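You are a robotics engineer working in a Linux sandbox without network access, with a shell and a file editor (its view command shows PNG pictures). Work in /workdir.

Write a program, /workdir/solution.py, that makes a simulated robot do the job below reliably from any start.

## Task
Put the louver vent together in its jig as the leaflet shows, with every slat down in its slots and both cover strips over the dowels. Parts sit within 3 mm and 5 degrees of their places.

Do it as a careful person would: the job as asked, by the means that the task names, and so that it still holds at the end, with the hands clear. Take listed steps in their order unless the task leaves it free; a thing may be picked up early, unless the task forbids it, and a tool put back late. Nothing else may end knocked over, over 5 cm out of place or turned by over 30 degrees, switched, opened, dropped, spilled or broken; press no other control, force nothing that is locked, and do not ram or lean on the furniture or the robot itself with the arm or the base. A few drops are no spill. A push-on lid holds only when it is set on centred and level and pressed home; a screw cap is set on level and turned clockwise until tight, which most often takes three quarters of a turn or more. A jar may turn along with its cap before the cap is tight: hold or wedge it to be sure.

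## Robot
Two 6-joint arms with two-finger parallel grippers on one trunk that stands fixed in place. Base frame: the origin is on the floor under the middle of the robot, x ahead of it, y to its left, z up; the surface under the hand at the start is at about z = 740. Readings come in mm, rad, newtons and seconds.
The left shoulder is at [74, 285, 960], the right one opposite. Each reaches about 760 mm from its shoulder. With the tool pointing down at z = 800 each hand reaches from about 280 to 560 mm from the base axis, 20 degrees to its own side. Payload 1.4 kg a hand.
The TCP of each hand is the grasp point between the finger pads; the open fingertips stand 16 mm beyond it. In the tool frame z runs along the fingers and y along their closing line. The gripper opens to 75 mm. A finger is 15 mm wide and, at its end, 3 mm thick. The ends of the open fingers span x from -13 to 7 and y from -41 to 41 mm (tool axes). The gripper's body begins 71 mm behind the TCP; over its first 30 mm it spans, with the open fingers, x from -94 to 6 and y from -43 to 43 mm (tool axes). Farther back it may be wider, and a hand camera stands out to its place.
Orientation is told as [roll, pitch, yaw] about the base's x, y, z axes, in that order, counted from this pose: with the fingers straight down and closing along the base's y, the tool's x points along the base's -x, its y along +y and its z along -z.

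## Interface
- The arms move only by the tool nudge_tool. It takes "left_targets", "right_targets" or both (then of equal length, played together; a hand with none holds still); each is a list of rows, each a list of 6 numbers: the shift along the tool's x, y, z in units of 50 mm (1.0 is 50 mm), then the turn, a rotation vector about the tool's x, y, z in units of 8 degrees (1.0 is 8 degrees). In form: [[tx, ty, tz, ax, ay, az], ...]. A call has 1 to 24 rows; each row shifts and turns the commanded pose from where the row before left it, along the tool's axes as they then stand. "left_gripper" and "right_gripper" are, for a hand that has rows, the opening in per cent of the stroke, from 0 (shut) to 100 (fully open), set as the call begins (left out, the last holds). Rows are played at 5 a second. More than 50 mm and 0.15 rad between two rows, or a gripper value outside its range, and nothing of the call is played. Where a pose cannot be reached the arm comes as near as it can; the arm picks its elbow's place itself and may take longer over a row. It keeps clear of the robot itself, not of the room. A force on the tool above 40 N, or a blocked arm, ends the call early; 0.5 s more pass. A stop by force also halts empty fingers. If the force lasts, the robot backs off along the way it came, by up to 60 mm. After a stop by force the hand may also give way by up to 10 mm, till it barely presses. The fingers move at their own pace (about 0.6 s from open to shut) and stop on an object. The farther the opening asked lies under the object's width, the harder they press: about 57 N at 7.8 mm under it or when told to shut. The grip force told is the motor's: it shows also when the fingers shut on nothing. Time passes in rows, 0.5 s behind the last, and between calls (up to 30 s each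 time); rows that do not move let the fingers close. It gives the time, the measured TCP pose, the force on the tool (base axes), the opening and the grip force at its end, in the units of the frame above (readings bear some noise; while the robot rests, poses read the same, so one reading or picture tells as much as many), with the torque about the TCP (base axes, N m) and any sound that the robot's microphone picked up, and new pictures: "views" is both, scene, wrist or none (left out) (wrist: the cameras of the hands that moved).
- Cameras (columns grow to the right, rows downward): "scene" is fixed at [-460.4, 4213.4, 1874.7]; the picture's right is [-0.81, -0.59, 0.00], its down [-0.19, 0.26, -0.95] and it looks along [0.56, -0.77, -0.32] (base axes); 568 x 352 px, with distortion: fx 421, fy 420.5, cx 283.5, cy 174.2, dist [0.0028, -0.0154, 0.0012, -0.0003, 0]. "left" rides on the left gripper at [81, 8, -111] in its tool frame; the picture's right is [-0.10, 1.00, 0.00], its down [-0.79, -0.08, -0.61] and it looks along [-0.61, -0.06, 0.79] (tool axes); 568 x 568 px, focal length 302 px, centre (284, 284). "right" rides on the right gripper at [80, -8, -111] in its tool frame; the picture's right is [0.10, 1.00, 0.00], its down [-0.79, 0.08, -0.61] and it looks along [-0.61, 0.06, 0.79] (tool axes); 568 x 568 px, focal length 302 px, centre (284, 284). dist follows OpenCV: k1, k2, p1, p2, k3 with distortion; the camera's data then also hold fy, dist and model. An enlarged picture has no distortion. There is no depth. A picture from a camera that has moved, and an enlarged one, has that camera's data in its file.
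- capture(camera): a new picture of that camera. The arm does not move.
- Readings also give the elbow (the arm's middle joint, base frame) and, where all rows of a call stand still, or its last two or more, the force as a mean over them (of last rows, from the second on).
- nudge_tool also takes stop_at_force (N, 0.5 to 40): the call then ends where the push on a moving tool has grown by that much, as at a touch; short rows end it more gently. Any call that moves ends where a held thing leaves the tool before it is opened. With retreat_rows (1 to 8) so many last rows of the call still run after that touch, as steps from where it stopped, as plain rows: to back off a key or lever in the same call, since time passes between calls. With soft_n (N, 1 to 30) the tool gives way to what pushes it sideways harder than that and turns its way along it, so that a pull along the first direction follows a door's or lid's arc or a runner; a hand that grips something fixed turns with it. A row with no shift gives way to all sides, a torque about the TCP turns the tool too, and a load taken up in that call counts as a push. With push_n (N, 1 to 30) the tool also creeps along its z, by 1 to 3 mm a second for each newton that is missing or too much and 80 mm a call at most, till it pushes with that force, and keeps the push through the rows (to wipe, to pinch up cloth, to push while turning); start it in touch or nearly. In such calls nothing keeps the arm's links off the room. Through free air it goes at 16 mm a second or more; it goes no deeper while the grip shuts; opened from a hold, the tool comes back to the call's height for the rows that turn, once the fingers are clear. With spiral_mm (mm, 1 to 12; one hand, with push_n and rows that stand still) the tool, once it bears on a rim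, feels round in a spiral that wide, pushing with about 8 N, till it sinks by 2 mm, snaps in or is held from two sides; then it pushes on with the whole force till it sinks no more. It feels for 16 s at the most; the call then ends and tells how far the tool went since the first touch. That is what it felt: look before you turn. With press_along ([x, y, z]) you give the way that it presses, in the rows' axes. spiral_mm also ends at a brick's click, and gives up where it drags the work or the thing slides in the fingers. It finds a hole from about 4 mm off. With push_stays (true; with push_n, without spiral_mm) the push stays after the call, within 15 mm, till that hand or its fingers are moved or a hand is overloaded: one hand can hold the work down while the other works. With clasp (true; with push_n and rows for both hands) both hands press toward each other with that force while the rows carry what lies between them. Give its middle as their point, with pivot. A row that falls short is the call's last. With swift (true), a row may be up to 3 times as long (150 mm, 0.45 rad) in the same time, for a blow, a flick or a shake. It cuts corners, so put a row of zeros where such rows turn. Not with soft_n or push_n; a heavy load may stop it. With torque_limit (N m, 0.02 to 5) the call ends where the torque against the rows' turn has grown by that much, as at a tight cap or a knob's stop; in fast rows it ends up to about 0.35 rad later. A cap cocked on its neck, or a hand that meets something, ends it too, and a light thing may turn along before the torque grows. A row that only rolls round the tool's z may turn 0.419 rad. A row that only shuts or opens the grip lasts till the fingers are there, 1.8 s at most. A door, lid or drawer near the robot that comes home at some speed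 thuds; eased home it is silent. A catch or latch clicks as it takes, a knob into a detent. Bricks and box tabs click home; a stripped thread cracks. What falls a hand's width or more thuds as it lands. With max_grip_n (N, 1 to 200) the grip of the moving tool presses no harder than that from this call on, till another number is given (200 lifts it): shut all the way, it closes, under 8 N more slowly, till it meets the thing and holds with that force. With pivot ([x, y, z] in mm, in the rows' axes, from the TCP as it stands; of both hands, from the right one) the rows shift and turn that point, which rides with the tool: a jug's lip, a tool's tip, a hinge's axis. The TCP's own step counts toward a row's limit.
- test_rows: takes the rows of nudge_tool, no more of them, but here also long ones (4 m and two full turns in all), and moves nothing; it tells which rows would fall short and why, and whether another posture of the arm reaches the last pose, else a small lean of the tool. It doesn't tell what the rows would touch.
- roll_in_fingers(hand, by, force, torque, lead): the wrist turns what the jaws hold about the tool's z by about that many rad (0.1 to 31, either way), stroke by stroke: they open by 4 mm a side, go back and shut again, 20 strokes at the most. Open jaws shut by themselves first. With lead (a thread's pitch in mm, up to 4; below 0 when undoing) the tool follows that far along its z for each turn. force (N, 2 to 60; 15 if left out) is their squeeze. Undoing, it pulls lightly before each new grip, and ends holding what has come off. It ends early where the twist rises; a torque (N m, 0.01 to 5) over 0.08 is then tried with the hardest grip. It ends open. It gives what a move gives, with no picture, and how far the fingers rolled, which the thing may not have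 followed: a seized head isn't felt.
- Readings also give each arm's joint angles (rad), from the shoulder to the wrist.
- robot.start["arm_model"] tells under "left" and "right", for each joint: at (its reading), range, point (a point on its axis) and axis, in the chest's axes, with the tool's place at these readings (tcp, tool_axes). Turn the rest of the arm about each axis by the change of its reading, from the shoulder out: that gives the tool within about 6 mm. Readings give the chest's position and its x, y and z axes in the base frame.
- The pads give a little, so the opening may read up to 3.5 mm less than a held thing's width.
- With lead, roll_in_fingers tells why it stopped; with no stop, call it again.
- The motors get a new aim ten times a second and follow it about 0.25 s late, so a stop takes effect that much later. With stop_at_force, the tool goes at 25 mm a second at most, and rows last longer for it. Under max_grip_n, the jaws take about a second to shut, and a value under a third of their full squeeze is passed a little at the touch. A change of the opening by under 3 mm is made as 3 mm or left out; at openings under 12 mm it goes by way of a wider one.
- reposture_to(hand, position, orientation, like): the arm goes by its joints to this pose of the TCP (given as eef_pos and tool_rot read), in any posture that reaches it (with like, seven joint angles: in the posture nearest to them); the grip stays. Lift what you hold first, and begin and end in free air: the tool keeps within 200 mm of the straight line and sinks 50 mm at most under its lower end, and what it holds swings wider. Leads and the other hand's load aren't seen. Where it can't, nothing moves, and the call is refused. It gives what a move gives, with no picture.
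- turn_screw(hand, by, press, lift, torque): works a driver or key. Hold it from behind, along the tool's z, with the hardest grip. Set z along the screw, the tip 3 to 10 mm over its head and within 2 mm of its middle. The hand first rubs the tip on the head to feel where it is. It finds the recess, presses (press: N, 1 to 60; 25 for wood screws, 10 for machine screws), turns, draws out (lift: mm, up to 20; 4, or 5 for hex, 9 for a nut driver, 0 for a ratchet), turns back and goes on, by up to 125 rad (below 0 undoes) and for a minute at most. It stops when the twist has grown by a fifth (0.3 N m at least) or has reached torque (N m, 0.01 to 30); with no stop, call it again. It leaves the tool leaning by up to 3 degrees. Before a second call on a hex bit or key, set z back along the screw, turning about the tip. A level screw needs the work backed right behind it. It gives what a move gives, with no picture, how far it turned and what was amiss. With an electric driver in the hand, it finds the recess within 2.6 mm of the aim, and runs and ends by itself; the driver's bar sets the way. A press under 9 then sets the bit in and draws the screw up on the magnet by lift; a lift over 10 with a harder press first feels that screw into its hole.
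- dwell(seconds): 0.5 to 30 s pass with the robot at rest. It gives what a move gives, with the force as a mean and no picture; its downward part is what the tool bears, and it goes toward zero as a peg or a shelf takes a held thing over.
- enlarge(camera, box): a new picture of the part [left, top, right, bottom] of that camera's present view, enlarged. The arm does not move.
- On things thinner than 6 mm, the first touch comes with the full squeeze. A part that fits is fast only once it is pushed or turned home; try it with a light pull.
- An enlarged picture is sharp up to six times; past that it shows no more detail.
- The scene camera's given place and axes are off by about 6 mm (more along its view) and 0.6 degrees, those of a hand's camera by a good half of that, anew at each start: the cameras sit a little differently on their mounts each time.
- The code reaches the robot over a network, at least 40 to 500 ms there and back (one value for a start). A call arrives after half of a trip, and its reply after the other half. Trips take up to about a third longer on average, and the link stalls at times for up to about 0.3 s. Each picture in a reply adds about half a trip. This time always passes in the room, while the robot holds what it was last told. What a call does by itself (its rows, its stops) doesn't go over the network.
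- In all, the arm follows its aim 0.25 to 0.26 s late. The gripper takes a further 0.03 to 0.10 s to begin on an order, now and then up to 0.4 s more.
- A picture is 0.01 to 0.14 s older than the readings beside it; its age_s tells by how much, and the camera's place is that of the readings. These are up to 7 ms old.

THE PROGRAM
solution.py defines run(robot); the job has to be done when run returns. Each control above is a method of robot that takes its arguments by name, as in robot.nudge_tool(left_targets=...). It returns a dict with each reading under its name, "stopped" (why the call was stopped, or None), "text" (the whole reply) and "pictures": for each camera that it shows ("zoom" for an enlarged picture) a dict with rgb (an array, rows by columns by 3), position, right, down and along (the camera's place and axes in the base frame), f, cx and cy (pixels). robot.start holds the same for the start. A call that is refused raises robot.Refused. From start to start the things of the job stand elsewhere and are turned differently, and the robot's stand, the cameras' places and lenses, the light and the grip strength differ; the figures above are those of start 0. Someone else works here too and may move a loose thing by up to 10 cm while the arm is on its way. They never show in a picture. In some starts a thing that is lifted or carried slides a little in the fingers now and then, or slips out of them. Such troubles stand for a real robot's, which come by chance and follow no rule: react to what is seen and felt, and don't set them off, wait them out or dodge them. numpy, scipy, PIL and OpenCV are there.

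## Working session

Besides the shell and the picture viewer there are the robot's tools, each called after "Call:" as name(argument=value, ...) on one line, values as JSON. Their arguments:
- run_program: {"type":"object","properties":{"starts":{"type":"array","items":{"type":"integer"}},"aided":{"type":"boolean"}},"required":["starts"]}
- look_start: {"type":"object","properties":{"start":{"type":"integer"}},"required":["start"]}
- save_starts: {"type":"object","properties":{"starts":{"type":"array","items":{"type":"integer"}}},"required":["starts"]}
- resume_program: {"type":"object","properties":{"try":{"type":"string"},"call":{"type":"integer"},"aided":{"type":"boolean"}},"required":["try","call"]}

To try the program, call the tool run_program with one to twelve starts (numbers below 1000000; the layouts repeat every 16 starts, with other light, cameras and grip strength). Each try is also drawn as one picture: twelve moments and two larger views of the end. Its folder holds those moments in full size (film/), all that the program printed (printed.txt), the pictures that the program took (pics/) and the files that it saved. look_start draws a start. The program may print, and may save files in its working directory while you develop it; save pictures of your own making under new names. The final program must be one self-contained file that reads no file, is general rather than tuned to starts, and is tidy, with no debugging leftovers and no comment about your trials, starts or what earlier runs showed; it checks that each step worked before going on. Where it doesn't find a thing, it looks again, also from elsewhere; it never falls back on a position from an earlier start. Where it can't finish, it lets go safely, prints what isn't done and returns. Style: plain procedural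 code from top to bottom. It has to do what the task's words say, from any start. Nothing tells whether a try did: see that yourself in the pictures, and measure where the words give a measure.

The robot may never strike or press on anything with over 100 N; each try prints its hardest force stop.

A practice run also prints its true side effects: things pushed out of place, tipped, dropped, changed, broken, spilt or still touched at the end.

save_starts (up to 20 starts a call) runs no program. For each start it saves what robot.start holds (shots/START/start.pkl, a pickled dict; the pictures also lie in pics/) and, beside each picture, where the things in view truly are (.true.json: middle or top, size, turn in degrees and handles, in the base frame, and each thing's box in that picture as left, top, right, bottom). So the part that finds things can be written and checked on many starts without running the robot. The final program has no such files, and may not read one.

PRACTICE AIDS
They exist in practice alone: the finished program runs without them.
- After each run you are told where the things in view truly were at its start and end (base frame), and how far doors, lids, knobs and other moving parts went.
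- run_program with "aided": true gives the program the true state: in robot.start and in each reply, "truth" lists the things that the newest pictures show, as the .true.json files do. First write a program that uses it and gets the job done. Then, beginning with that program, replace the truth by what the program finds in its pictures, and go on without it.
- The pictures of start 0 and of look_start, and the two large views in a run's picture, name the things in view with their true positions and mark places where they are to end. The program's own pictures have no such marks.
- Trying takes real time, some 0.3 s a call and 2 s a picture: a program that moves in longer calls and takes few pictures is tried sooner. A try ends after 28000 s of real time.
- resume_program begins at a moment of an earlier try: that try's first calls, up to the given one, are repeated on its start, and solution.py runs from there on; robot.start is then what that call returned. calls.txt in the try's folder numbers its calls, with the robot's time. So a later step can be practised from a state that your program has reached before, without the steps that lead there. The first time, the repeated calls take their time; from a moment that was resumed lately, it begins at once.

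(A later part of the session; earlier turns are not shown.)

```bash
cd /workdir && awk -F'[][]' '($2>=1050 && $2<=1150)' runs/030_start1013/trace.txt | grep -v "settle\|  off " | cut -c1-180; cat src/f_views.py
```

```text
[1054]   refit strip 2 True v [245, 247] moved [-0.  -0.9 -0.3 -0.4  0.   0.1] tally [72, 94, 21, 22] [50, 56, 0, 0]
[1054] SEAT 17 near strip t=2871 cpu=128
[1055] LEG strip 1 left cost 1.4 tip [-22.9   0.   -0.7] z [0.41, 0.0, -0.91] open 54 askew 0 lift 0.0 rel 50
[1059]   refit strip 1 True v [249] moved [-0. -0. -0. -0.  0. -0.] tally [61, 63, 0, 0]
[1063]   refit strip 1 True v [250] moved [ 0.5 -0.3  0.  -0.1  0.  -0.1] tally [92, 97, 23, 24]
[1069]   grip l 0 -> 33.1 54.7N
[1073]   refit strip 1 True v [251] moved [ 0.   0.3 -0.   0.1 -0.2  0.4] tally [46, 56, 0, 0]
[1074] LEG strip 1 left cost 0.0 tip [-23.   -0.1  -0.5] z [0.4, -0.0, -0.91] lift 0.0 rel 49
[1074]   park ['right']
[1076]   path left 26 False 3.0
[1076]   path left 16 False 3.1
[1076]   path left 9 False 3.2
[1076] SETBACK in go : there is no free way
[1077] LEG strip 1 left cost 1.0 tip [-23.   -0.1  -0.5] z [0.4, -0.0, -0.91] lift 0.0 rel 49
[1077]   path left 26 False 2.8
[1077]   park ['right']
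[1077]   path left 26 False 2.8
[1077]   path left 16 False 3.3
[1077]   path left 9 False 3.4
[1077] SETBACK in go : there is no free way
[1078] LEG strip 1 left cost 4.0 tip [-23.   -0.1  -0.5] z [0.4, -0.0, -0.91] lift 0.0 rel 49
[1078]   path left 26 False 3.2
[1078]   park ['right']
[1078]   path left 26 False 2.8
[1078]   path left 16 False 3.3
[1078]   path left 9 False 3.3
[1078] SETBACK in go : there is no free way
[1079] LEG strip 1 left cost 9.0 tip [-23.   -0.1  -0.5] z [0.4, -0.0, -0.91] lift 0.0 rel 49
[1079]   path left 26 False 2.5
[1079]   park ['right']
[1079]   path left 26 False 2.6
[1079]   path left 16 False 2.9
[1079]   path left 9 False 3.1
[1079] SETBACK in go : there is no free way
[1080]   put_away ['left']
[1085]   grip l 51 -> 51.1 0.2N
[1087] LEG strip 1 left cost 1.7 tip [-0.6  0.  -0.7] z [0.41, 0.0, -0.91] open 54 askew 0 lift 0.0 rel 50
[1091]   refit strip 1 True v [253] moved [-0.1  0.5 -0.1 -0.   0.3 -0. ] tally [56, 58, 0, 0]
[1095]   refit strip 1 True v [254] moved [ 2.3 -0.5  0.4  0.3  0.1 -0.1] tally [73, 97, 20, 22]
[1101]   grip l 0 -> 33.1 55.3N
[1105]   refit strip 1 True v [255] moved [-0.3  0.1 -1.7  0.1 -0.   0.1] tally [45, 52, 0, 0]
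[1106] LEG strip 1 left cost 0.0 tip [-0.3 -0.1  1. ] z [0.41, -0.0, -0.91] lift 0.0 rel 49
[1106]   path left 26 False 2.5
[1106]   park ['right']
[1106]   path left 26 False 2.7
[1106]   path left 16 False 2.6
[1106]   path left 9 False 2.7
[1106] SETBACK in go : there is no free way
[1107] LEG strip 1 left cost 1.0 tip [-0.3 -0.1  1. ] z [0.41, -0.0, -0.91] lift 0.0 rel 49
[1107]   path left 26 False 2.7
[1107]   park ['right']
[1107]   path left 26 False 2.5
[1107]   path left 16 False 2.8
[1107]   path left 9 True 1.2
[1108]   STOPPED stopped in row 14 (left hand): the held thing left the tool; the commanded pose is now the measured one
[1108]   TEXT heard: thud
[1108] SETBACK in go : the arm was stopped
[1110]   search ['strip 1']
[1117]   find ['strip 1'] False [] v 256 257
[1122]   find ['strip 1'] True [('strip 1', [527.0, 413.0, 758.0], 8)] v 256 258
[1125] LEG strip 1 left cost 13.9 tip [43.9  0.2 -0. ] z [0.41, 0.91, -0.0] open 32 askew 0 stop [324.6  59.7 915.5] aloft True
[1130]   refit strip 1 True v [260] moved [ 1.1  0.9  0.7 -4.  -0.1 -0.2] tally [66, 68, 0, 0]
[1133]   refit strip 1 True v [261] moved [ 0.6 -0.4 -0.9 -1.   0.  -0.2] tally [84, 98, 19, 24]
[1138]   grip l 0 -> 11.2 54.4N
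[1142]   refit strip 1 True v [262] moved [-0.   0.3  0.2 -1.3 -0.   0.4] tally [26, 29, 0, 0]
[1143] LEG strip 1 left cost 10.2 tip [44.  -0.4 -0.2] z [0.41, 0.91, 0.02] stop [387.1 153.  857. ] aloft True
[1147] LEG strip 1 right cost 6.1 tip [-0.7  0.  -2. ] z [0.21, 0.0, -0.98] open 54 askew 0 lift 0.0 rel 50


# ---------------------------------------------------------------- looking

SURVEY = {    # tool positions and their roll, pitch and yaw in degrees; together they show the whole bench
    'left': [(310, 100, 960, 0, 0, 0), (450, 130, 935, 0, -5, -10), (420, 170, 940, 0, 10, 55),
             (440, 330, 950, 0, 5, -65), (450, 380, 940, 0, 5, 60), (390, 470, 940, 0, 0, 20),
             (310, 420, 965, 0, 5, 0)],
    'right': [(310, -30, 950, 0, -3, 20), (430, -150, 935, 0, 5, 85), (440, -380, 940, 0, 10, 75),
              (480, -260, 935, 0, -5, 0), (415, -300, 940, 0, 10, -55), (285, -270, 960, 0, 10, 0)]}


def take_view(hand):
    take_reading(JOB['robot'].dwell(seconds=0.5))
    return make_view(hand, JOB['robot'].capture(camera=hand)['pictures'][hand])


def close_view(view, points):
    """The same view enlarged round these points, where that gains much."""
    seen = put(inv(pose(view['hand'] + ' camera')), points)
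    pixels, size = project(view, seen[in_picture(view, seen)]), len(view['log'])
    side = max(np.ptp(pixels, axis=0).max() + 50, size / 4) if len(pixels) else size
    if side > 0.6 * size:
        return []
    corner = np.clip((pixels.min(0) + pixels.max(0) - side) / 2, 0, size - side).astype(int)
    reply = JOB['robot'].enlarge(camera=view['hand'], box=[*corner.tolist(), *(corner + int(side)).tolist()])
    return [make_view(view['hand'], reply['pictures']['zoom'])]


def marks(name, T=None):
    """Some points on the edges of a thing, in the room."""
    edges = MODEL[NODE[name]['kind']]['edges']
    return put(pose(name) if T is None else T, edges[::len(edges) // 40 + 1, :3])


def choose_view(hand, targets, axes, shun=()):
    """The free tool pose that best shows these sets of points, across the axes and away from the shunned places."""
    rng, count, mount = JOB['rng'], 12000, NODE[hand + ' camera']['T']
    everything = np.vstack(targets)
    middle = (everything.min(0) + everything.max(0)) / 2
    C = (frame(middle) @ spin(z=rng.uniform(-180, 180, count)) @ spin(x=rng.uniform(115, 180, count))
         @ spin(z=rng.normal(0, 25, count)) @ shift(z=-rng.uniform(170, 520, count))
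         @ spin(rng.uniform(-30, 0, count), rng.normal(0, 12, count)))
    a, room = solve(hand, C @ inv(mount))
    a = np.vstack([ARM[hand]['angles'], a[room > 2]])
    T = true_pose(hand, a)[0]
    C, lens = T @ mount, dict(f=302, centre=284, log=range(568), horizon=0.25)
    seen = [put(inv(C), points) for points in targets]
    inside = [in_picture(lens, points, 25) for points in seen]
    score = np.mean([2 * np.log(shown.mean(1) + 0.05) - np.log(np.maximum(np.linalg.norm(points, axis=2).mean(1), 220))
                     for points, shown in zip(seen, inside)], 0)
    score -= np.linalg.norm((a - a[0]) * JOINT_MM, axis=1) / 5000
    score += np.log(1.1 - (unit(C[:, :3, 3] - middle) @ np.transpose(axes)) ** 2).sum(1) / 2
    for eye in shun:
        score -= np.exp(-np.linalg.norm(C[:, :3, 3] - eye, axis=1) / 120)
    ranked, free, others = np.argsort(-score), [], present_balls(OTHER[hand])
    while len(ranked) and len(free) < 120:
        batch, ranked = ranked[:300], ranked[300:]
        arms = balls(hand, a[batch], ARM[hand]['width'])
        free.extend(batch[(clearance(arms, obstacles()) > 28) & (clearance(arms, [], others) > 35)
                          & (clearance(arms, []) > headroom())])
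    if not free:
        raise Setback('there is no free view')
    bodies = bodies_in_room(hand, own=False) + [(frame(ball[:3]), 'link', 0) for ball in others[2:13]]
    cuts = np.cumsum([len(points) for points in targets])[:-1]
    for k in free:
        clear = np.split(~hidden(C[k, :3, 3], everything, bodies + hand_bodies(T[k], 0, True)), cuts)
        score[k] += np.mean([2 * np.log((open_ & shown[k]).mean() + 0.05) for open_, shown in zip(clear, inside)])
    return T[max(free, key=lambda k: score[k])]


def view_of(hand, targets, axes, shun=()):
    go(hand, choose_view(hand, targets, axes, shun), 0)
    return take_view(hand)


def neighbours(name, view):
    """Fit what lies round a thing, which fixes the camera's place."""
    names = [n for n in things() if n not in (name, 'leaflet', 'comb', 'block')]
    register(view, [n for n in names if NODE[n]['kind'] != 'dowel' and NODE[n]['parent'] not in HANDS])
    measure_all(view, names)


def survey_views(hand, stray=0):
    """Views from the survey's poses, or from poses that stray from them. One that is not free is left out."""
    views = []
    for x, y, z, *turns in SURVEY[hand]:
        T = frame((x, y, z), Rotation.from_euler('xyz', turns, degrees=True).as_matrix()) @ spin(y=180)
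        T = within_reach(hand, T @ twist(stray * JOB['rng'].uniform(-1, 1, 6) * spread((35, 35, 10), (8, 8, 20))))
        if clearance(balls(hand, solve(hand, T)[0], STROKE), obstacles()) > 25:
            with contextlib.suppress(Setback):
                go(hand, T, 0)
                views.append(take_view(hand))
    return views


def survey():
    """Look over the whole bench with both hands and find the things; look again for any that is missing."""
    views = {hand: survey_views(hand) for hand in HANDS}
    for hand in HANDS:
        if not any(map(sight_jig, views[hand])):
            take_reading(JOB['robot'].dwell(seconds=0.5))
            views[hand] = survey_views(hand, 1)
            if not any(map(sight_jig, views[hand])):
                raise DeadEnd('the jig was not found')
    views = views['left'] + views['right']
    for view in views:
        measure_all(view)
    list_things()
    stiles = ['near stile', 'far stile']
    wanted = (['comb'], stiles, stiles, ['strip 1'], ['strip 2'], ['rail 1'], ['rail 2'], ['block'], ['leaflet'])
    for again in (False, True, True):
        if again and not all(known(name) for name in NODE):
            take_reading(JOB['robot'].dwell(seconds=0.5))
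            for view in [view for hand in HANDS for view in survey_views(hand, 1)]:
                neighbours(None, view)
                views.append(view)
        for names in wanted:
            find([name for name in names if not known(name)], views, 0.35)
    JOB['bench'] = np.percentile(np.vstack([marks(name) for name in things()]), (0, 100), axis=0)
    take_reading(JOB['robot'].dwell(seconds=0.5))


def search(name):
    """Look for a lost thing round its last place, from several sides, and then all over the bench."""
    kind, last, views, eyes = NODE[name]['kind'], pose(name)[:3, 3], [], []
    area = triple(*grid(*np.linspace(-1, 1, 5)[None].repeat(2, 0), 0)) * (MODEL[kind]['half'][0] / 2 + 90)
    area = area + (*last[:2], TABLE + 50)
    hands = sorted((h for h in HANDS if not ARM[h]['holds']), key=lambda h: np.linalg.norm(ARM[h]['base'] - last))
    methods = [level_guesses] * (kind not in ('slat', 'dowel')) + [fallen_guesses] * (kind in HANDLING)
    methods += [rolled_guesses] * ('stile' in kind or kind == 'rail')
    for count, least in enumerate((None, 0.62, 0.55, 0.5, 0.42)):
        if count < 4:
            hand = hands[-(count == 3)]
            fresh = [view_of(hand, [area], np.eye(3)[:2], eyes)]
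            eyes.append(pose(hand + ' camera')[:3, 3])
        else:
            fresh = [view for hand in hands for view in survey_views(hand, 1)]
        for view in fresh:
            neighbours(name, view)
        views += fresh
        found = least and find([name], views, least, methods)
        take_reading(JOB['robot'].dwell(seconds=0.5))
        if found:
            return
    if kind in HANDLING or not JOB['missed']:
        raise DeadEnd(f'the {name} was not found')
    NODE[name]['known'] = True    # a holder that is nowhere else stands where it stood; the part has left it
    lose(JOB['missed'][-1])
```

```bash
cd /workdir && sed -n 1,330p src/d_vision.py
```

```text
# ---------------------------------------------------------------- fitting edges to pictures

FREE_ROWS = 392                # below this row the hand's own body fills its picture
FIT_FLOOR = spread(0.12, 0.04)
SURPRISE = spread(2.5, 0.5)    # how far an arm may stand from its error model in a new kind of posture


def make_view(hand, picture):
    rgb = np.asarray(picture['rgb'])
    return dict(hand=hand, reply=JOB['reply'], f=picture['f'], centre=np.array([picture['cx'], picture['cy']]) - 0.5,
                log=np.log(rgb.astype(np.float32) + 12), horizon=(FREE_ROWS - 284) / 302)


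def project(view, points):
    return view['f'] * points[..., :2] / np.maximum(points[..., 2:], 1) + view['centre']


def in_picture(view, points, border=4):
    pixels = project(view, points)
    inside = ((pixels > border) & (pixels < len(view['log']) - 1 - border)).all(-1)
    return inside & (points[..., 2] > 30) & (points[..., 1] < view['horizon'] * points[..., 2])


def finger_offsets(width):
    return {'finger+': shift(y=width / 2), 'finger-': shift(y=-width / 2)}


def hand_bodies(T, width, own=False):
    """What a hand hides, as pose, kind and margin."""
    bodies = [(T @ offset, kind, 2.0) for kind, offset in finger_offsets(width).items()]
    return bodies if own else bodies + [(T, 'palm', 2.0)]


def bodies_in_room(hand, own=True):
    """What may hide things from a hand's camera, with or without its own fingers."""
    bodies = [(pose(name), NODE[name]['kind'], -0.3) for name in things()]
    bodies += [(np.eye(4), 'beam', 3), (np.eye(4), 'mast', 0)]
    bodies += hand_bodies(pose(OTHER[hand]), ARM[OTHER[hand]]['width'])
    return bodies + hand_bodies(pose(hand), ARM[hand]['width'], True) * own


def hidden(eye, points, bodies):
    """True where the line of sight from the eye to a point passes through a body."""
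    hit = np.zeros(len(points), bool)
    rays = unit(points - eye)
    for T, kind, margin in bodies:
        model, to = MODEL[kind], T[:3, 3] - eye
        near = ~hit & (to @ to - np.maximum(rays @ to, 0) ** 2 < 1.1 * model['half'] @ model['half'])
        if near.any():
            normals = model['solids'][..., :3]
            outside = normals @ (-to @ T[:3, :3]) + model['solids'][..., 3] - margin
            rate = np.einsum('nk,spk->nsp', (points[near] - eye) @ T[:3, :3], normals)
            t = -outside / np.where(np.abs(rate) < 1e-9, 1e-9, rate)
            first, last = np.where(rate <= -1e-9, t, 0).max(2), np.where(rate > -1e-9, t, 1).min(2)
            hit[near] = (np.maximum(first, 0) < np.minimum(last, 1)).any(1)
    return hit


def model_edges(kind, T, eye):
    """Edge samples of a thing in its own frame; those of a dowel depend on where it is seen from."""
    if kind != 'dowel':
        return MODEL[kind]['edges']
    x, y, z = put(inv(T), [eye])[0]
    edges = [MODEL[kind]['edges']]
    for end in (-1, 1):
        facing, steep = x * end > 29, abs(x - 29 * end) > np.hypot(y, z)
        arcs = [(27, 5, np.arange(-50, 51, 25) + 180 * facing)] * bool(steep)
        arcs += [(29, 3.2, np.arange(0, 360, 45) if facing else np.arange(-50, 51, 25))] * bool(facing or not steep)
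        for reach, radius, degrees in arcs:
            t = np.radians(degrees)
            edges.append(np.c_[triple(end * reach, radius * np.sin(t), radius * np.cos(t)),
                               triple(0, np.cos(t), -np.sin(t)), 1 + 0 * t])
    edges = np.vstack(edges)
    R = turn([np.arctan2(-y, z), 0, 0])
    return np.c_[edges[:, :3] @ R.T, edges[:, 3:6] @ R.T, edges[:, 6]]


def visible_edges(view, C, kind, T, bodies):
    """The samples that the camera at C sees, their pixels and normals, and how a twist moves them."""
    edges = model_edges(kind, T, C[:3, 3])
    seen = inv(C) @ T
    edges = edges[in_picture(view, put(seen, edges[:, :3]))]
    edges = edges[~hidden(C[:3, 3], put(T, edges[:, :3]), bodies)]
    points = put(seen, edges[:, :3])
    tangents = project(view, points + edges[:, 3:6] @ seen[:3, :3].T) - project(view, points)
    long = np.linalg.norm(tangents, axis=1) > 0.15 * view['f'] / points[:, 2]
    edges, points, tangents = edges[long], points[long], unit(tangents[long])
    normals = np.c_[-tangents[:, 1], tangents[:, 0]]
    pull = np.c_[normals, -(normals * points[:, :2]).sum(1) / points[:, 2]] * view['f'] / points[:, 2:]
    pull = pull @ seen[:3, :3]
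    return edges, project(view, points), normals, np.c_[pull, np.cross(edges[:, :3], pull)]


def sample(image, pixels):
    flat = pixels.reshape(len(pixels), -1, 2).astype(np.float32)
    values = cv2.remap(image, flat[..., 0], flat[..., 1], cv2.INTER_LINEAR, borderMode=cv2.BORDER_REPLICATE)
    return values.reshape(pixels.shape[:-1] + image.shape[2:])


def edge_peaks(view, pixels, normals, reach, blur, to_red):
    """Offsets and strengths of the clearest steps along each normal; where to_red is 1 or -1, of steps to red."""
    steps = np.arange(-reach - 3, reach + 3.1, 0.5)
    along = pixels[:, None] + steps[:, None] * normals[:, None]
    sideways = 1.5 * np.c_[normals[:, 1], -normals[:, 0]][:, None]
    profile = sum(sample(view['log'], along + s * sideways) for s in (-1, 0, 1)) / 3
    slope = gaussian_filter1d(profile, 2 * blur, axis=1, order=1)[:, 6:-6] * 2 * blur / 0.9
    redder = 2 * (slope[..., 0] - slope[..., 1]) * to_red[:, None]
    slope = np.where(to_red[:, None], redder, np.sqrt((slope ** 2).mean(2)))
    inner = slope[:, 1:-1]
    tops = np.where((inner > slope[:, :-2]) & (inner >= slope[:, 2:]) & (inner > 0.012), inner, 0)
    j = np.argsort(-tops, axis=1)[:, :3 + reach // 6]
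    a, b, c, height = (np.take_along_axis(v, j, 1) for v in (slope[:, :-2], inner, slope[:, 2:], tops))
    offsets = (j + 1 + np.clip(0.5 * (a - c) / np.minimum(a - 2 * b + c, -1e-9), -0.5, 0.5)) / 2 - reach
    return offsets, height ** 2 / (height ** 2 + 0.04 ** 2)


def best_draw(offsets, strengths, weights, A, reach, fine):
    """The draw z of the prior whose shifts A z meet the most edges, by annealed sampling."""
    rng, steps = JOB['rng'], np.arange(-reach, reach + 0.1, 0.5)
    rows = np.arange(len(A)) * (len(steps) + 2)
    draws = rng.standard_normal((1500, 6))
    draws[0] = 0
    width = max(np.sqrt((A ** 2).sum(1).mean()) / 3, fine)
    while True:
        table = (strengths[..., None] * np.exp(-0.5 * ((offsets[..., None] - steps) / width) ** 2)).max(1)
        table = np.pad(table * weights[:, None], ((0, 0), (1, 1))).ravel()
        stride = np.linalg.cholesky(np.linalg.inv(3 * A.T @ A / len(A) / width ** 2 + 4 * np.eye(6)))
        for _ in range(2):
            bins = np.clip(np.rint(2 * (draws @ A.T + reach)).astype(int) + 1, 0, len(steps) + 1)
            score = table[bins + rows].sum(1) - 0.7 * (draws ** 2).sum(1)
            best = draws[np.argsort(-score)[:20]]
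            draws = np.repeat(best, 20, 0) + rng.standard_normal((400, 6)) @ stride.T * rng.uniform(0.2, 1.2, (400, 1))
            draws[::20] = best
        if width <= fine:
            return best[0]
        width = max(width / 1.7, fine)


def fit_edges(view, C, kind, T, prior, bodies):
    """Fit one model to a view. Gives the measurement and how well the edges bear it out, or None."""
    d, own = np.zeros(6), [kind] * ('solids' in MODEL[kind])
    for first in (True, False):
        moved = T @ twist(d)
        edges, pixels, normals, J = visible_edges(view, C, kind, moved, bodies + [(moved, k, -0.3) for k in own])
        if len(edges) < 10:
            return None
        weights = edges[:, 6]
        scale = view['f'] / np.median(put(inv(C) @ moved, edges[:, :3])[:, 2])
        fine = np.hypot(0.7, 0.3 * scale)
        doubt = np.sqrt(np.einsum('ni,ij,nj->n', J, prior, J).mean()) if first else 0
        reach = int(np.clip(3 * doubt + 3 * fine, 4, 70))
        inward = np.sign(((project(view, (inv(C) @ moved)[:3, 3]) - pixels) * normals).sum(1))
        to_red = inward * (np.abs(edges[:, 0]) < 28) * (kind == 'dowel')
        offsets, strengths = edge_peaks(view, pixels, normals, reach, np.hypot(0.85, 0.25 * scale), to_red)
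        offsets += (J @ d)[:, None]
        if doubt > fine:
            root = np.linalg.cholesky(prior)
            d = root @ best_draw(offsets, strengths, weights, J @ root, reach, 1.2 * fine)
        for width in fine * np.array([1.5, 1.2, 1, 1, 1]):
            near = strengths * np.exp(-0.5 * ((offsets - (J @ d)[:, None]) / width) ** 2)
            total = near.sum(1)
            borne = total / (total + 0.15)
            W = J.T * (borne * weights / (1.3 * width) ** 2)
            H, g = W @ J, W @ ((near * offsets).sum(1) / np.maximum(total, 1e-12))
            d = prior @ np.linalg.solve(np.eye(6) + H @ prior, g)
        if np.abs(J @ d).max() < 2 * fine:
            break
    met = near.max(1)
    crosswise = np.abs(J[:, 0]) > 0.5 * np.linalg.norm(J[:, :3], axis=1)
    ends = crosswise & (np.abs(edges[:, 0]) > 0.75 * MODEL[kind]['half'][0])
    tally = np.array([[weights[part] @ met[part], weights[part].sum()] for part in (~ends, ends)])
    return dict(H=H, g=g, twist=d, tally=tally)


def support(tally):
    """A tally holds the edge samples that were met and those in sight: of the body, and of the ends."""
    return tally[:, 0].sum() / (tally[:, 1].sum() + 3)


def credit(tally):
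    """Like support, but the ends count for much: a bar that slid along itself misses only there."""
    return (tally[:, 0] / (tally[:, 1] + (8, 3))) @ (0.6, 0.4)


def measure(view, name, least=0.42):
    """Fit a thing to a view and take the fit in if the picture bears it out. Gives the edge tally."""
    camera, kind, T = view['hand'] + ' camera', NODE[name]['kind'], pose(name)
    C = pose(camera)
    if not in_picture(view, put(inv(C) @ T, MODEL[kind]['edges'][::2, :3])).any():
        return np.zeros((2, 2))
    A = relation(name, camera)
    bodies = [b for b in bodies_in_room(view['hand']) if b[1] != kind or not np.array_equal(b[0], T)]
    fit = fit_edges(view, C, kind, T, A @ JOB['P'] @ A.T + np.diag(FIT_FLOOR ** 2), bodies)
    if fit is None:
        return np.zeros((2, 2))
    if support(fit['tally']) > least:
        absorb(A, fit['H'], fit['g'], FIT_FLOOR)
    return fit['tally']


def measure_fingers(view):
    """Fit the open fingers to their own camera's picture, which tells how it sits on its mount."""
    take_reading(view['reply'])
    hand, camera = view['hand'], view['hand'] + ' camera'
    offsets = finger_offsets(ARM[hand]['width'])
    both = [MODEL[kind]['edges'] + np.r_[T[:3, 3], 0, 0, 0, 0] for kind, T in offsets.items()]
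    MODEL['fingers'] = dict(edges=np.vstack(both), half=MODEL['finger+']['half'])
    A = relation(hand, camera)
    fit = fit_edges(view, pose(camera), 'fingers', pose(hand), A @ JOB['P'] @ A.T + np.diag(FIT_FLOOR ** 2), [])
    if fit and support(fit['tally']) > 0.55:
        absorb(A, fit['H'], fit['g'], spread(0.3, 1.0))


def register(view, names):
    """Fit things that stand still to a view all at once, which finds the camera's place even if it is far off."""
    take_reading(view['reply'])
    hand, camera = view['hand'], view['hand'] + ' camera'
    C, bodies, rows = pose(camera), bodies_in_room(view['hand']), []
    for name in names:
        kind, T = NODE[name]['kind'], inv(pose('jig')) @ pose(name)
        edges = visible_edges(view, C, kind, pose(name), bodies)[0]
        weight = min(0.6, 70 / (len(edges) + 1))
        rows.append(np.c_[put(T, edges[:, :3]), edges[:, 3:6] @ T[:3, :3].T, edges[:, 6] * weight])
    MODEL['room'] = dict(edges=np.vstack(rows), half=MODEL['jig']['half'])
    A, at = relation('jig', camera), NODE[hand + ' play']['at']
    root = A[:, at] * SURPRISE
    fit = fit_edges(view, C, 'room', pose('jig'), A @ JOB['P'] @ A.T + root @ root.T, [])
    if fit and fit['tally'][:, 1].sum() > 45 and support(fit['tally']) > 0.4:
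        surprise = np.linalg.solve(A[:, at], fit['twist'])
        JOB['P'][at, at] += np.outer(surprise, surprise) / 2
        absorb(A, fit['H'] / 4, fit['g'] / 4, FIT_FLOOR)


def measure_all(view, names=None):
    """Fit the things to a view, those that the camera's place is best fixed by first."""
    take_reading(view['reply'])
    C = inv(pose(view['hand'] + ' camera'))

    def worth(name):
        edges = MODEL[NODE[name]['kind']]['edges']
        own = JOB['P'][NODE[name]['at'], NODE[name]['at']]
        sure = 1 if name == 'jig' else 1 / (1 + np.trace(own[:3, :3]))
        return sure * in_picture(view, put(C @ pose(name), edges[:, :3])).sum()

    names = [n for n in things() if n not in ('leaflet', 'comb', 'block')] if names is None else names
    return {name: measure(view, name) for name in sorted(names, key=worth, reverse=True)}


# ---------------------------------------------------------------- finding things

def on_level(view, C, pixels, height):
    """Where the rays through these pixels meet a level plane."""
    rays = np.concatenate([(pixels - view['centre']) / view['f'], np.ones(pixels.shape[:-1] + (1,))], -1) @ C[:3, :3].T
    return C[:3, 3] + rays * (height - C[2, 3]) / np.minimum(rays[..., 2:], -1e-3)


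def off_stops(points):
    """How far points in the jig's frame lie beside the middle lines of its stops."""
    x, y = np.abs(points[..., 0]) - STOP[0] - 8.5, np.abs(points[..., 1]) - STOP[1] - 8.5
    return np.minimum(np.hypot(x - np.clip(x, -63, 0), y), np.hypot(x, y - np.clip(y, -53, 0)))


def sight_jig(view):
    """Lay the stops over the red pixels of a view, then fit the jig's edges. True if they hold."""
    take_reading(view['reply'])
    saved, camera, rng = snapshot(), view['hand'] + ' camera', JOB['rng']
    r, g, b = cv2.split(cv2.GaussianBlur(view['log'], (0, 0), 0.7))
    pixels = np.argwhere((r - 2 * g + b)[:FREE_ROWS] > 0.4)[:, ::-1]
    ground = on_level(view, pose(camera), pixels, TABLE + BOARD + 10)
    near = np.flatnonzero(np.hypot(ground[:, 0], ground[:, 1]) < 1000)
    if len(near) < 200:
        return False
    near = rng.choice(near, 150, p=unit(np.linalg.norm(ground[near] - pose(camera)[:3, 3], axis=1)) ** 2)
    if 'jig' not in NODE:
        middle = np.percentile(ground[near], [10, 90], axis=0).mean(0)
        set_node('jig', None, shift(*middle[:2], TABLE), spread((70, 70, 0), (0, 0, 15)), 'jig')
    A, eye = relation('jig', camera), inv(pose('jig')) @ pose(camera)
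    rays = np.c_[(pixels[near] - view['centre']) / view['f'], np.ones(len(near))]
    root = np.linalg.cholesky(A @ JOB['P'] @ A.T)
    draws = rng.standard_normal((6000, 6))
    for width in np.geomspace(40, 7, 14):
        eyes = inv(twist(draws @ root.T)) @ eye
        way = rays @ np.swapaxes(eyes[:, :3, :3], 1, 2)
        hits = eyes[:, None, :3, 3] + way * (BOARD + 10 - eyes[:, None, 2:3, 3]) / np.minimum(way[..., 2:], -1e-3)
        score = np.exp(-0.5 * (off_stops(hits) / width) ** 2).sum(1) - 0.6 * (draws ** 2).sum(1)
        order = np.argsort(-score)[:60]
        best, hits = draws[order], hits[order[0]]
        draws = best[rng.integers(60, size=1200)] + rng.multivariate_normal(np.zeros(6), 0.7 * np.cov(best.T), 1200)
    met = hits[off_stops(hits) < 14]
    if (np.bincount((met[:, :2] > 0) @ [1, 2], minlength=4) > 4).sum() >= 3:
        seen, H = inv(eye) @ twist(root @ best[0]), np.diag(spread(5, 1.5) ** -2.0)
        for last in (False, False, True):
            P = JOB['P'].copy()
            absorb(relation('jig', camera), H, H @ untwist(inv(pose('jig')) @ pose(camera) @ seen), FIT_FLOOR)
            JOB['P'] = JOB['P'] if last else P
        if support(measure(view, 'jig')) > 0.5:
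            return True
    restore(saved)
    return False


def prepare_search(view):
    """Straight segments of a view, and how strongly it shows an edge of each of eight directions."""
    if 'segments' in view:
        return
    smooth = cv2.GaussianBlur(view['log'], (0, 0), 0.8)
    gx, gy = (cv2.Sobel(smooth, cv2.CV_32F, a, 1 - a) / 8 for a in (1, 0))
    xx, xy, yy = (cv2.GaussianBlur((a * b).mean(2), (0, 0), 0.8) for a, b in ((gx, gx), (gx, gy), (gy, gy)))
    maps = []
    for t in np.arange(8) * np.pi / 4:
        power = np.maximum(1.5 * ((xx - yy) * np.cos(t) + 2 * xy * np.sin(t)) - (xx + yy) / 2, 0)
        maps.append(cv2.GaussianBlur(power / (power + 0.045 ** 2), (0, 0), 1.0))
    free = np.ones(xx.shape, np.uint8)
    free[int(view['centre'][1] + view['horizon'] * view['f']):] = 0
    camera = inv(NODE[view['hand'] + ' camera']['T'])
    for side in (-1, 1):
        points = finger_points(side) + (0, side * view['reply'][view['hand'] + '_width'] / 2, 0)
        cv2.fillConvexPoly(free, cv2.convexHull(project(view, put(camera, points)).astype(np.int32)), 0)
    free = cv2.erode(free, np.ones((9, 9), np.uint8), borderValue=0)
    view['maps'] = np.where(free, np.array(maps), -1).astype(np.float16)
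    warm = smooth[..., 0] - smooth[..., 1]
    around = cv2.medianBlur(np.clip(100 * warm + 100, 0, 255).astype(np.uint8), 41) / 100 - 1
    warmth = np.clip((warm - np.maximum(around, np.percentile(warm[free > 0], 60))) / 0.13, 0, 1)
    warmth[cv2.dilate((smooth @ np.float32([1, -2, 1]) > 0.45).astype(np.uint8), np.ones((5, 5))) > 0] = 0
    view['warmth'] = np.where(free, warmth, -1).astype(np.float16)
    grey = cv2.normalize(smooth.mean(2), None, 0, 255, cv2.NORM_MINMAX).astype(np.uint8)
    found = cv2.createLineSegmentDetector(cv2.LSD_REFINE_STD, 0.8, 0.6, 1.2).detect(grey)[0]
    ends = np.zeros((0, 2, 2)) if found is None else found.reshape(-1, 2, 2).astype(float)
```

```bash
cd /workdir && sed -n 330,638p src/d_vision.py; cat tools/finds.py tools/vs.py
```

```text
    ends = np.zeros((0, 2, 2)) if found is None else found.reshape(-1, 2, 2).astype(float)
    middle = np.clip(ends.mean(1), 0, len(free) - 1).astype(int)
    long = np.linalg.norm(ends[:, 0] - ends[:, 1], axis=1) > 20
    view['segments'] = ends[long & (free[middle[:, 1], middle[:, 0]] > 0)]


def top_outline(name, roll=0):
    """About a hundred samples of the upper edges of a thing that is rolled so far, or of the slats in it."""
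    rows, members = [], [(spin(x=roll), NODE[name]['kind'])]
    if name == 'comb':
        members = [(NODE[n]['T'], 'slat') for n in family(name)[1:]]
    for T, kind in members:
        edges = MODEL[kind]['edges']
        edges = np.c_[put(T, edges[:, :3]), edges[:, 3:6] @ T[:3, :3].T, edges[:, 6]]
        upper = (edges[:, 2] > T[2, 3] - 0.1) & (np.abs(edges[:, 5]) < 0.1)
        rows.append(edges[upper | (kind == 'leaflet')])
    edges = np.vstack(rows)
    lengthwise = np.abs(edges[:, 3]) > 0.99
    level = edges[lengthwise, 2].max()
    guides = np.unique(np.round(edges[lengthwise & (edges[:, 2] > level - 0.1), 1], 1))
    guides = guides if len(members) > 1 else guides[[0, -1]]
    edges[:, 6] = np.where(lengthwise, 0.6 / lengthwise.sum(), 0.4 / max((~lengthwise).sum(), 1))
    edges = edges[JOB['rng'].permutation(len(edges))[:100]]
    return edges, guides, level


def look_up(maps, layer, pixels):
    pixels = np.clip(np.rint(pixels), 0, maps.shape[1] - 1).astype(int)
    return maps[layer, pixels[..., 1], pixels[..., 0]].astype(np.float32)


def outline_score(view, C, edges, T, half=None):
    """Evidence of a view for an outline at each pose, and the share of it that the view shows.

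    With half, the outline is that of a box of this size, whose far side is not looked for."""
    seen = inv(C) @ T
    pixels = project(view, put(seen, edges[:, :3]))
    tangents = project(view, put(seen, edges[:, :3] + edges[:, 3:6])) - pixels
    way = np.rint(np.arctan2(tangents[..., 0], -tangents[..., 1]) * 8 / np.pi).astype(int) % 8
    value = look_up(view['maps'], way, pixels)
    if half is not None:
        faces = np.sign(edges[:, :3]) * (np.abs(edges[:, :3]) > half - 0.1)
        value[(faces * inv(seen)[:, None, :3, 3] <= half).all(-1)] = -1
    weights = edges[:, 6] / edges[:, 6].sum()
    return np.maximum(value, 0) @ weights, (value >= 0) @ weights


def edge_evidence(sights, edges, T, half=None):
    """How well views, each given with its camera's pose, bear out an outline at each pose."""
    value, share = np.sum([outline_score(view, C, edges, T, half) for view, C in sights], 0)
    return (value + 0.06) / (share + 0.6)


def colour_evidence(sights, points):
    """Dowels are redder than the wood round them. How much the views show that at each point."""
    value = np.array([look_up(view['warmth'][None], 0, project(view, put(inv(C), points))) for view, C in sights])
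    return np.maximum(value, 0).sum(0) / ((value >= 0).sum(0) + 0.6)


def dowel_evidence(sights, spots, T):
    """The same for dowels at each pose; spots holds some points on the axis of each."""
    value = colour_evidence(sights, put(T, spots.reshape(-1, 3))).reshape(len(T), *spots.shape[:2])
    return (value.mean(2) + value.min(2)).mean(1) / 2


def distinct(places, score, count, mm, degrees):
    """Which are the best places (rows of x, y and an angle), no two of them alike."""
    kept, order = [], np.argsort(-score)[:3000]
    while len(order) and len(kept) < count:
        kept.append(order[0])
        d = places[order] - places[order[0]]
        order = order[(np.hypot(d[:, 0], d[:, 1]) > mm) | (np.abs((d[:, 2] + 180) % 360 - 180) > degrees)]
    return kept


def level_pose(places, height):
    return shift(places[:, 0], places[:, 1], height) @ spin(z=places[:, 2])


def same_both_ways(name, roll):
    return 'stile' not in name and len(family(name)) == 1 and roll % 180 == 0


def places_by_edges(name, sights, height, roll):
    """Lay the outline along the straight segments of each view. Gives the places and their judge."""
    edges, guides, level = top_outline(name, roll)
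    half, found = np.abs(edges[:, 0]).max(), [np.zeros((0, 3))]
    turns = (0,) if same_both_ways(name, roll) else (0, 180)
    for view, C in sights:
        places = []
        for a, b in on_level(view, C, view['segments'], height + level)[..., :2] @ [1, 1j]:
            spare = half + 8 - abs(b - a) / 2
            if 0 < spare < 0.8 * half + 8 and abs(a + b) < 2200:
                slide, guide, flip = grid(np.arange(-spare, spare, 4), guides, turns)
                yaw = np.angle(b - a) + np.radians(flip)
                middle = (a + b) / 2 + (slide - 1j * guide) * np.exp(1j * yaw)
                places.append(np.c_[middle.real, middle.imag, np.degrees(yaw)])
        if places:
            places = vacant(name, np.vstack(places), height)
            value, share = outline_score(view, C, edges[:50], level_pose(places, height))
            found.append(places[distinct(places, (value + 0.06) / (share + 0.4), 25, 8, 3)])
    return np.vstack(found), lambda T: edge_evidence(sights, edges, T)


def places_of_block(name, sights, height):
    """Put the first of the block's dowels on each red spot of the views. Gives the places and their judge."""
    spots = np.array([put(NODE[n]['T'], triple([10, -4, 23], 0, 0)) for n in family(name)[1:]])
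    cells = triple(*grid(np.arange(120, 900, 3), np.arange(-750, 750, 3), height + spots[0, 0, 2]))
    cells = cells[distinct(cells, colour_evidence(sights, cells), 150, 4, 1)]
    k, yaw = grid(np.arange(len(cells)), np.arange(0, 360, 3))
    middle = cells[k] @ [1, 1j, 0] - (spots[0, 0] @ [1, 1j, 0]) * np.exp(1j * np.radians(yaw))
    places, edges = vacant(name, np.c_[middle.real, middle.imag, yaw], height), top_outline(name)[0][:40]
    return places, lambda T: dowel_evidence(sights, spots, T) + edge_evidence(sights, edges, T) / 2


def level_guesses(name, sights, roll=0):
    """The poses at which a thing that stands on the table fits all the views best."""
    half = MODEL[NODE[name]['kind']]['half']
    height = TABLE + half[2]
    if name == 'block':
        places, judge = places_of_block(name, sights, height)
    else:
        places, judge = places_by_edges(name, sights, height, roll)
    if not len(places):
        return []
    for count, stride in ((40, 3.0), (20, 2.0), (10, 1.0)):
        places = np.repeat(places[distinct(places, judge(level_pose(places, height)), count, 10, 4)], 20, 0)
        steps = JOB['rng'].standard_normal(places.shape) * stride * (1, 1, 30 / half[0])
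        places = places + steps * (np.arange(len(places)) % 20 > 0)[:, None]
    if same_both_ways(name, roll):
        places[:, 2] %= 180
    T = level_pose(places, height)
    score = judge(T)
    return [T[k] @ spin(x=roll) for k in distinct(places, score, 5, 14, 5) if score[k] > 0.75 * score.max()]


def rolled_guesses(name, sights):
    """The same for a stile or rail that lies on its side or on its back."""
    sights = [(blot_known(view, C), C) for view, C in sights]
    return [T for roll in (90, 180, 270)[:2 + ('stile' in name)] for T in level_guesses(name, sights, roll)]


def at_hand(points):
    """Which points lie near enough to an arm for a part there to be taken."""
    return np.min([np.linalg.norm(points[..., :2] - ARM[hand]['base'][:2], axis=-1) for hand in HANDS], 0) < 780


def vacant(name, places, height):
    """Those places at which a thing would be clear of the other things."""
    half = MODEL[NODE[name]['kind']]['half']
    foot = triple(*grid(np.linspace(-0.9, 0.9, 5), (-0.7, 0, 0.7), -1)) * half + 3 * UP
    nearest = put(level_pose(places, height), foot)[..., 0].min(1)
    wanted = np.abs(places[:, 1]) < 900 if name == 'leaflet' else at_hand(places)
    places = places[wanted & (nearest > max(pose('jig')[0, 3] - 260, 110))]
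    for T, kind in obstacles(family(name)):
        size = MODEL[kind]['half'] - np.array([40, 40, 0]) * (kind == 'leaflet')    # its place is only roughly known
        near = np.hypot(*(places[:, :2] - T[:2, 3]).T) < np.linalg.norm(half) + np.linalg.norm(size)
        points = put(inv(T) @ level_pose(places[near], height), foot)
        near[near] = (np.abs(points) < size - 1).all(-1).any(-1)
        places = places[~near]
    return places


def blot_known(view, C):
    """The view with the edges of the known things marked as telling nothing."""
    mask, bodies = np.zeros(view['warmth'].shape, np.uint8), bodies_in_room(view['hand'])
    for name in things():
        edges = visible_edges(view, C, NODE[name]['kind'], pose(name), bodies)[0]
        ends = put(inv(C) @ pose(name), edges[:, None, :3] + edges[:, None, 3:6] * [[-7], [7]])
        cv2.polylines(mask, list(np.rint(project(view, ends)).astype(np.int32)), False, 1, 3)
    return dict(view, maps=np.where(mask, np.float16(-1), view['maps']))


def frames_along(middles, ways):
    """Frames at these points with x along these ways."""
    x = unit(ways)
    y = unit(np.cross(UP + 1e-6, x))
    return frame(middles, np.stack([x, y, np.cross(x, y)], -1))


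def stray_lines(sights, longest):
    """Set each segment out in depth to where the other views show it too. Gives those that no known thing explains."""
    heights = TABLE + np.array(grid(*[np.arange(-2, 105, 3.0)] * 2)).T[..., None]
    samples = np.c_[triple(np.linspace(0.05, 0.95, 8), 0, 0), np.tile((0.1, 0, 0, 1), (8, 1))]
    lines, scores = [np.zeros((2, 3))], [0]
    for view, C in sights:
        for segment in view['segments']:
            a, b = on_level(view, C, segment, heights).transpose(1, 0, 2)
            T, length = frame(a, (b - a)[..., None] * (1, 0, 0)), np.linalg.norm(b - a, axis=1)
            own = edge_evidence([(view, C)], samples, T[:1])[0]
            likely = (length < longest) & (over_bench((a + b) / 2) > -150) & at_hand((a + b) / 2)
            if own > 0.2 and likely.any():
                value = edge_evidence([sight for sight in sights if sight[0] is not view], samples, T) * likely
                k = value.argmax()
                lines.append([a[k], b[k]])
                scores.append(own * value[k] ** 2 * min(length[k], 120) ** 0.5)
    lines = np.array(lines)
    middles = lines.mean(1, keepdims=True)
    free = point_clearance(middles, obstacles())
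    free[point_clearance(middles + 30 * UP, [body for body in obstacles() if body[1] == 'leaflet']) < 30] = 0
    return lines[[k for k in np.argsort(scores)[::-1] if 2.5 < free[k] < 70][:30]]


def bars_on_lines(kind, sights):
    """Lay an edge of a bar along each stray line, rolled and slid in all ways. Gives the best poses and their judge."""
    half, found = MODEL[kind]['half'], [np.zeros((0, 4, 4))]
    box = np.vstack(bar(half, 8, 2)[0])
    box[:, 6] = np.where(box[:, 3], 0.6, 0.4) / np.where(box[:, 3], 32, len(box) - 32)
    for a, b in stray_lines(sights, 2 * half[0] + 10):
        spare = half[0] + 6 - np.linalg.norm(b - a) / 2
        sides = (1,) if half[1] == half[2] else (1, -1)
        roll, side, slide = grid(np.arange(0, 360, 12), sides, np.arange(-spare, spare, 5))
        T = frames_along((a + b) / 2, b - a) @ spin(x=roll) @ shift(slide, side * half[1], half[2])
        T = T[put(T, corners(half))[..., 2].min(1) > TABLE - 12]
        places = np.c_[T[:, :2, 3], np.degrees(np.arcsin(np.abs(T[:, 2, 1])))]
        found.append(T[distinct(places, edge_evidence(sights, box, T, half), 4, 15, 20)])
    return np.vstack(found), lambda T: edge_evidence(sights, box, T, half)


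def dowels_on_spots(sights):
    """Lay a dowel through each red spot over the bench, in all ways. Gives the best poses and their judge."""
    rng, spots = JOB['rng'], triple([[-24, -12, 0, 12, 24]], 0, 0)
    cells = triple(*grid(np.arange(120, 850, 4), np.arange(-700, 700, 4), TABLE + np.arange(5, 75, 5)))
    score = np.concatenate([colour_evidence(sights, part) for part in np.array_split(cells, 20)])
    best = np.argsort(-score)[:3000]
    best = best[point_clearance(cells[best, None], obstacles(['comb'])) > 2.5]
    found = [np.zeros((0, 4, 4))]
    for cell in cells[best[distinct(cells[best] * (1, 1, 0), score[best], 60, 9, 1)]]:
        T = frames_along(cell, rng.normal(0, (1, 1, 0.4), (600, 3))) @ shift(rng.uniform(-24, 24, 600))
        found.append(T[np.argsort(-dowel_evidence(sights, spots, T))[:2]])
    return np.vstack(found), lambda T: dowel_evidence(sights, spots, T)


def fallen_guesses(name, sights):
    """The poses at which a part that may lie anyhow fits all the views best."""
    rng, kind, sights = JOB['rng'], NODE[name]['kind'], [(blot_known(view, C), C) for view, C in sights]
    edges, half = MODEL[kind]['edges'], MODEL[kind]['half']
    T, judge = dowels_on_spots(sights) if kind == 'dowel' else bars_on_lines(kind, sights)
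    if not len(T):
        return []
    core = edges[::len(edges) // 40 + 1, :3] * np.maximum(1 - 4 / half, 0)
    shaped = 'stile' in kind or kind == 'rail'    # these look different on each of their sides
    for count, mm in ((120, 3), (80, 3), (50, 2), (30, 2), (20, 1.5), (20, 1), (20, 1), (20, 0.6)):
        steps = rng.standard_normal((len(T[:count]), 30, 6)) * mm * np.r_[2, 1, 1, 1 / half[1:].max(), 1 / half[[0, 0]]]
        tried = T[:count, None] @ twist(steps * (rng.random(steps.shape) < 0.4) * (np.arange(30) > 0)[:, None])
        score = judge(tried.reshape(-1, 4, 4)).reshape(-1, 30)
        score -= afloat(tried, core) + (0 if shaped else sunk(tried, core))
        T, score = tried[np.arange(len(tried)), score.argmax(1)], score.max(1)
        T, score = T[np.argsort(-score)], -np.sort(-score)
    if shaped:
        turns = np.vstack([spin(x=np.arange(0, 360, 90)) @ spin(z=flip) for flip in (0, 180)[:1 + ('stile' in kind)]])
        T = (T[:, None] @ turns).reshape(-1, 4, 4)
        score = edge_evidence(sights, edges, T, half) + np.repeat(score, len(turns)) - sunk(T, core)
    places = np.c_[T[:, :2, 3], (90 * T[:, 2, 2] + 45 * T[:, 2, 1]) * shaped]
    return list(T[distinct(places, score, 5, 8, 25)])


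def sunk(T, core):
    """The cost of poses at which the points of a part's core stick in something."""
    return 0.05 * np.maximum(-point_clearance(put(T, core), obstacles(['comb', 'block'])), 0)


def afloat(T, core):
    """The cost of poses at which a part rests on nothing, or would tip as one half of it rests on nothing."""
    gaps = [np.maximum(point_clearance(put(T, core[side * core[:, 0] > -8]), obstacles()) - 9, 0) for side in (-1, 1)]
    return 0.01 * np.where(np.abs(T[..., 2, 0]) > 0.9, np.min(gaps, 0), np.max(gaps, 0))


def try_pose(name, T, views, level):
    """Set a thing at a pose in the room, standing level there or not, and fit it to the views. Gives its tally."""
    degrees = 150 / MODEL[NODE[name]['kind']]['half'][0]
    doubt = spread((2.5, 2.5, 0.25), (0.12, 0.12, degrees)) if level else spread((4, 2, 2), (5, degrees, degrees))
    set_node(name, 'jig', inv(pose('jig')) @ T, doubt)
    members = [n for n in family(name) if n not in ('comb', 'block')]
    return sum(sum(measure_all(view, members).values()) for view in views)


def find(names, views, least, methods=(level_guesses,)):
    """Look all over these views for things, and keep the best find. True if there is one."""
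    sights = []
    for view in views:
        take_reading(view['reply'])
        prepare_search(view)
        sights.append((view, pose(view['hand'] + ' camera')))
    saved, best = snapshot(), (least, None)
    for name, method in itertools.product(names, methods):
        for T in method(name, sights):
            score = credit(try_pose(name, T, views, method is level_guesses))
            middle, others = pose(name)[:3, 3], obstacles([*family(name), 'comb', 'block'])
            score -= 0.1 * min(sum(np.linalg.norm(middle - place) < 25 for place in JOB['in_vain']), 2)
            free = point_clearance(middle[None], others) > -1
            if score > best[0] and free and (name == 'leaflet' or at_hand(middle)):
                best = score, snapshot()
            restore(saved)
    if best[1]:
        restore(best[1])
    return bool(best[1])


def list_things():
    """Name all the things of the job; the slats and dowels begin in their holders."""
    for name in ('leaflet', 'comb', 'block', 'near stile', 'far stile', 'rail 1', 'rail 2', 'strip 1', 'strip 2'):
        set_node(name, 'jig', np.eye(4), np.zeros(6), name.rstrip(' 12'))
        NODE[name]['known'] = False
    for k in range(8):
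        set_node(f'slat {k + 1}', 'comb', shift(0, 28 * k - 98, 16), spread((1, 0.4, 0.2), (1.5, 0.1, 0.3)), 'slat')
    for k in range(4):
        set_node(f'dowel {k + 1}', 'block', shift(45 * k - 67.5, 0, 23) @ spin(y=-90),
                 spread((0.2, 0.6, 0.6), (0, 1.5, 1.5)), 'dowel')
# exec after dev.py and replay.py:  load_find(run,'findNNNN') -> names, views, least, truth of that kind
_LOGS={}
def load_find(run,f):
    s,_=load_state(run,f);names,vs,least=s[6]
    if run not in _LOGS: _LOGS.clear();_LOGS[run]=load_log(run)
    L=_LOGS[run];saved=snapshot();V=[]
    for h,c,reply in vs:
        take_reading(reply);V.append(make_view(h,decode(L[c][2])['pictures'][h]))
    restore(saved)
    key=NODE[names[0]]['kind'].split()[-1]
    tr=[t for c in {v[1] for v in vs} for t in L[c][2].get('truth') or [] if t['name'].endswith(key)]
    tr={tuple(np.round(np.array(t.get('centre',t.get('top')))/4)):t for t in tr}
    return names,V,least,list(tr.values())
import sys,cv2,numpy as np,glob
run=glob.glob(f'/workdir/runs/{sys.argv[1]}')[0];cols=int(sys.argv[2]);size=int(sys.argv[3]);ims=[]
for k in sys.argv[4:]:
    im=cv2.imread(f'{run}/v{int(k):03d}.jpg');im=cv2.resize(im,(size,size),interpolation=cv2.INTER_AREA)
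    cv2.putText(im,k,(5,22),0,.7,(0,255,255),2);ims.append(im)
ims+=[0*ims[0]]*(-len(ims)%cols)
cv2.imwrite('/workdir/view/a.jpg',np.vstack([np.hstack(ims[i:i+cols]) for i in range(0,len(ims),cols)]),[1,88])
```

```bash
cd /workdir && python3 tools/vs.py 030_start1012 4 400 228 230 231 232 233 234 236 238 239 240 241 242
```

```text
(no output)
```

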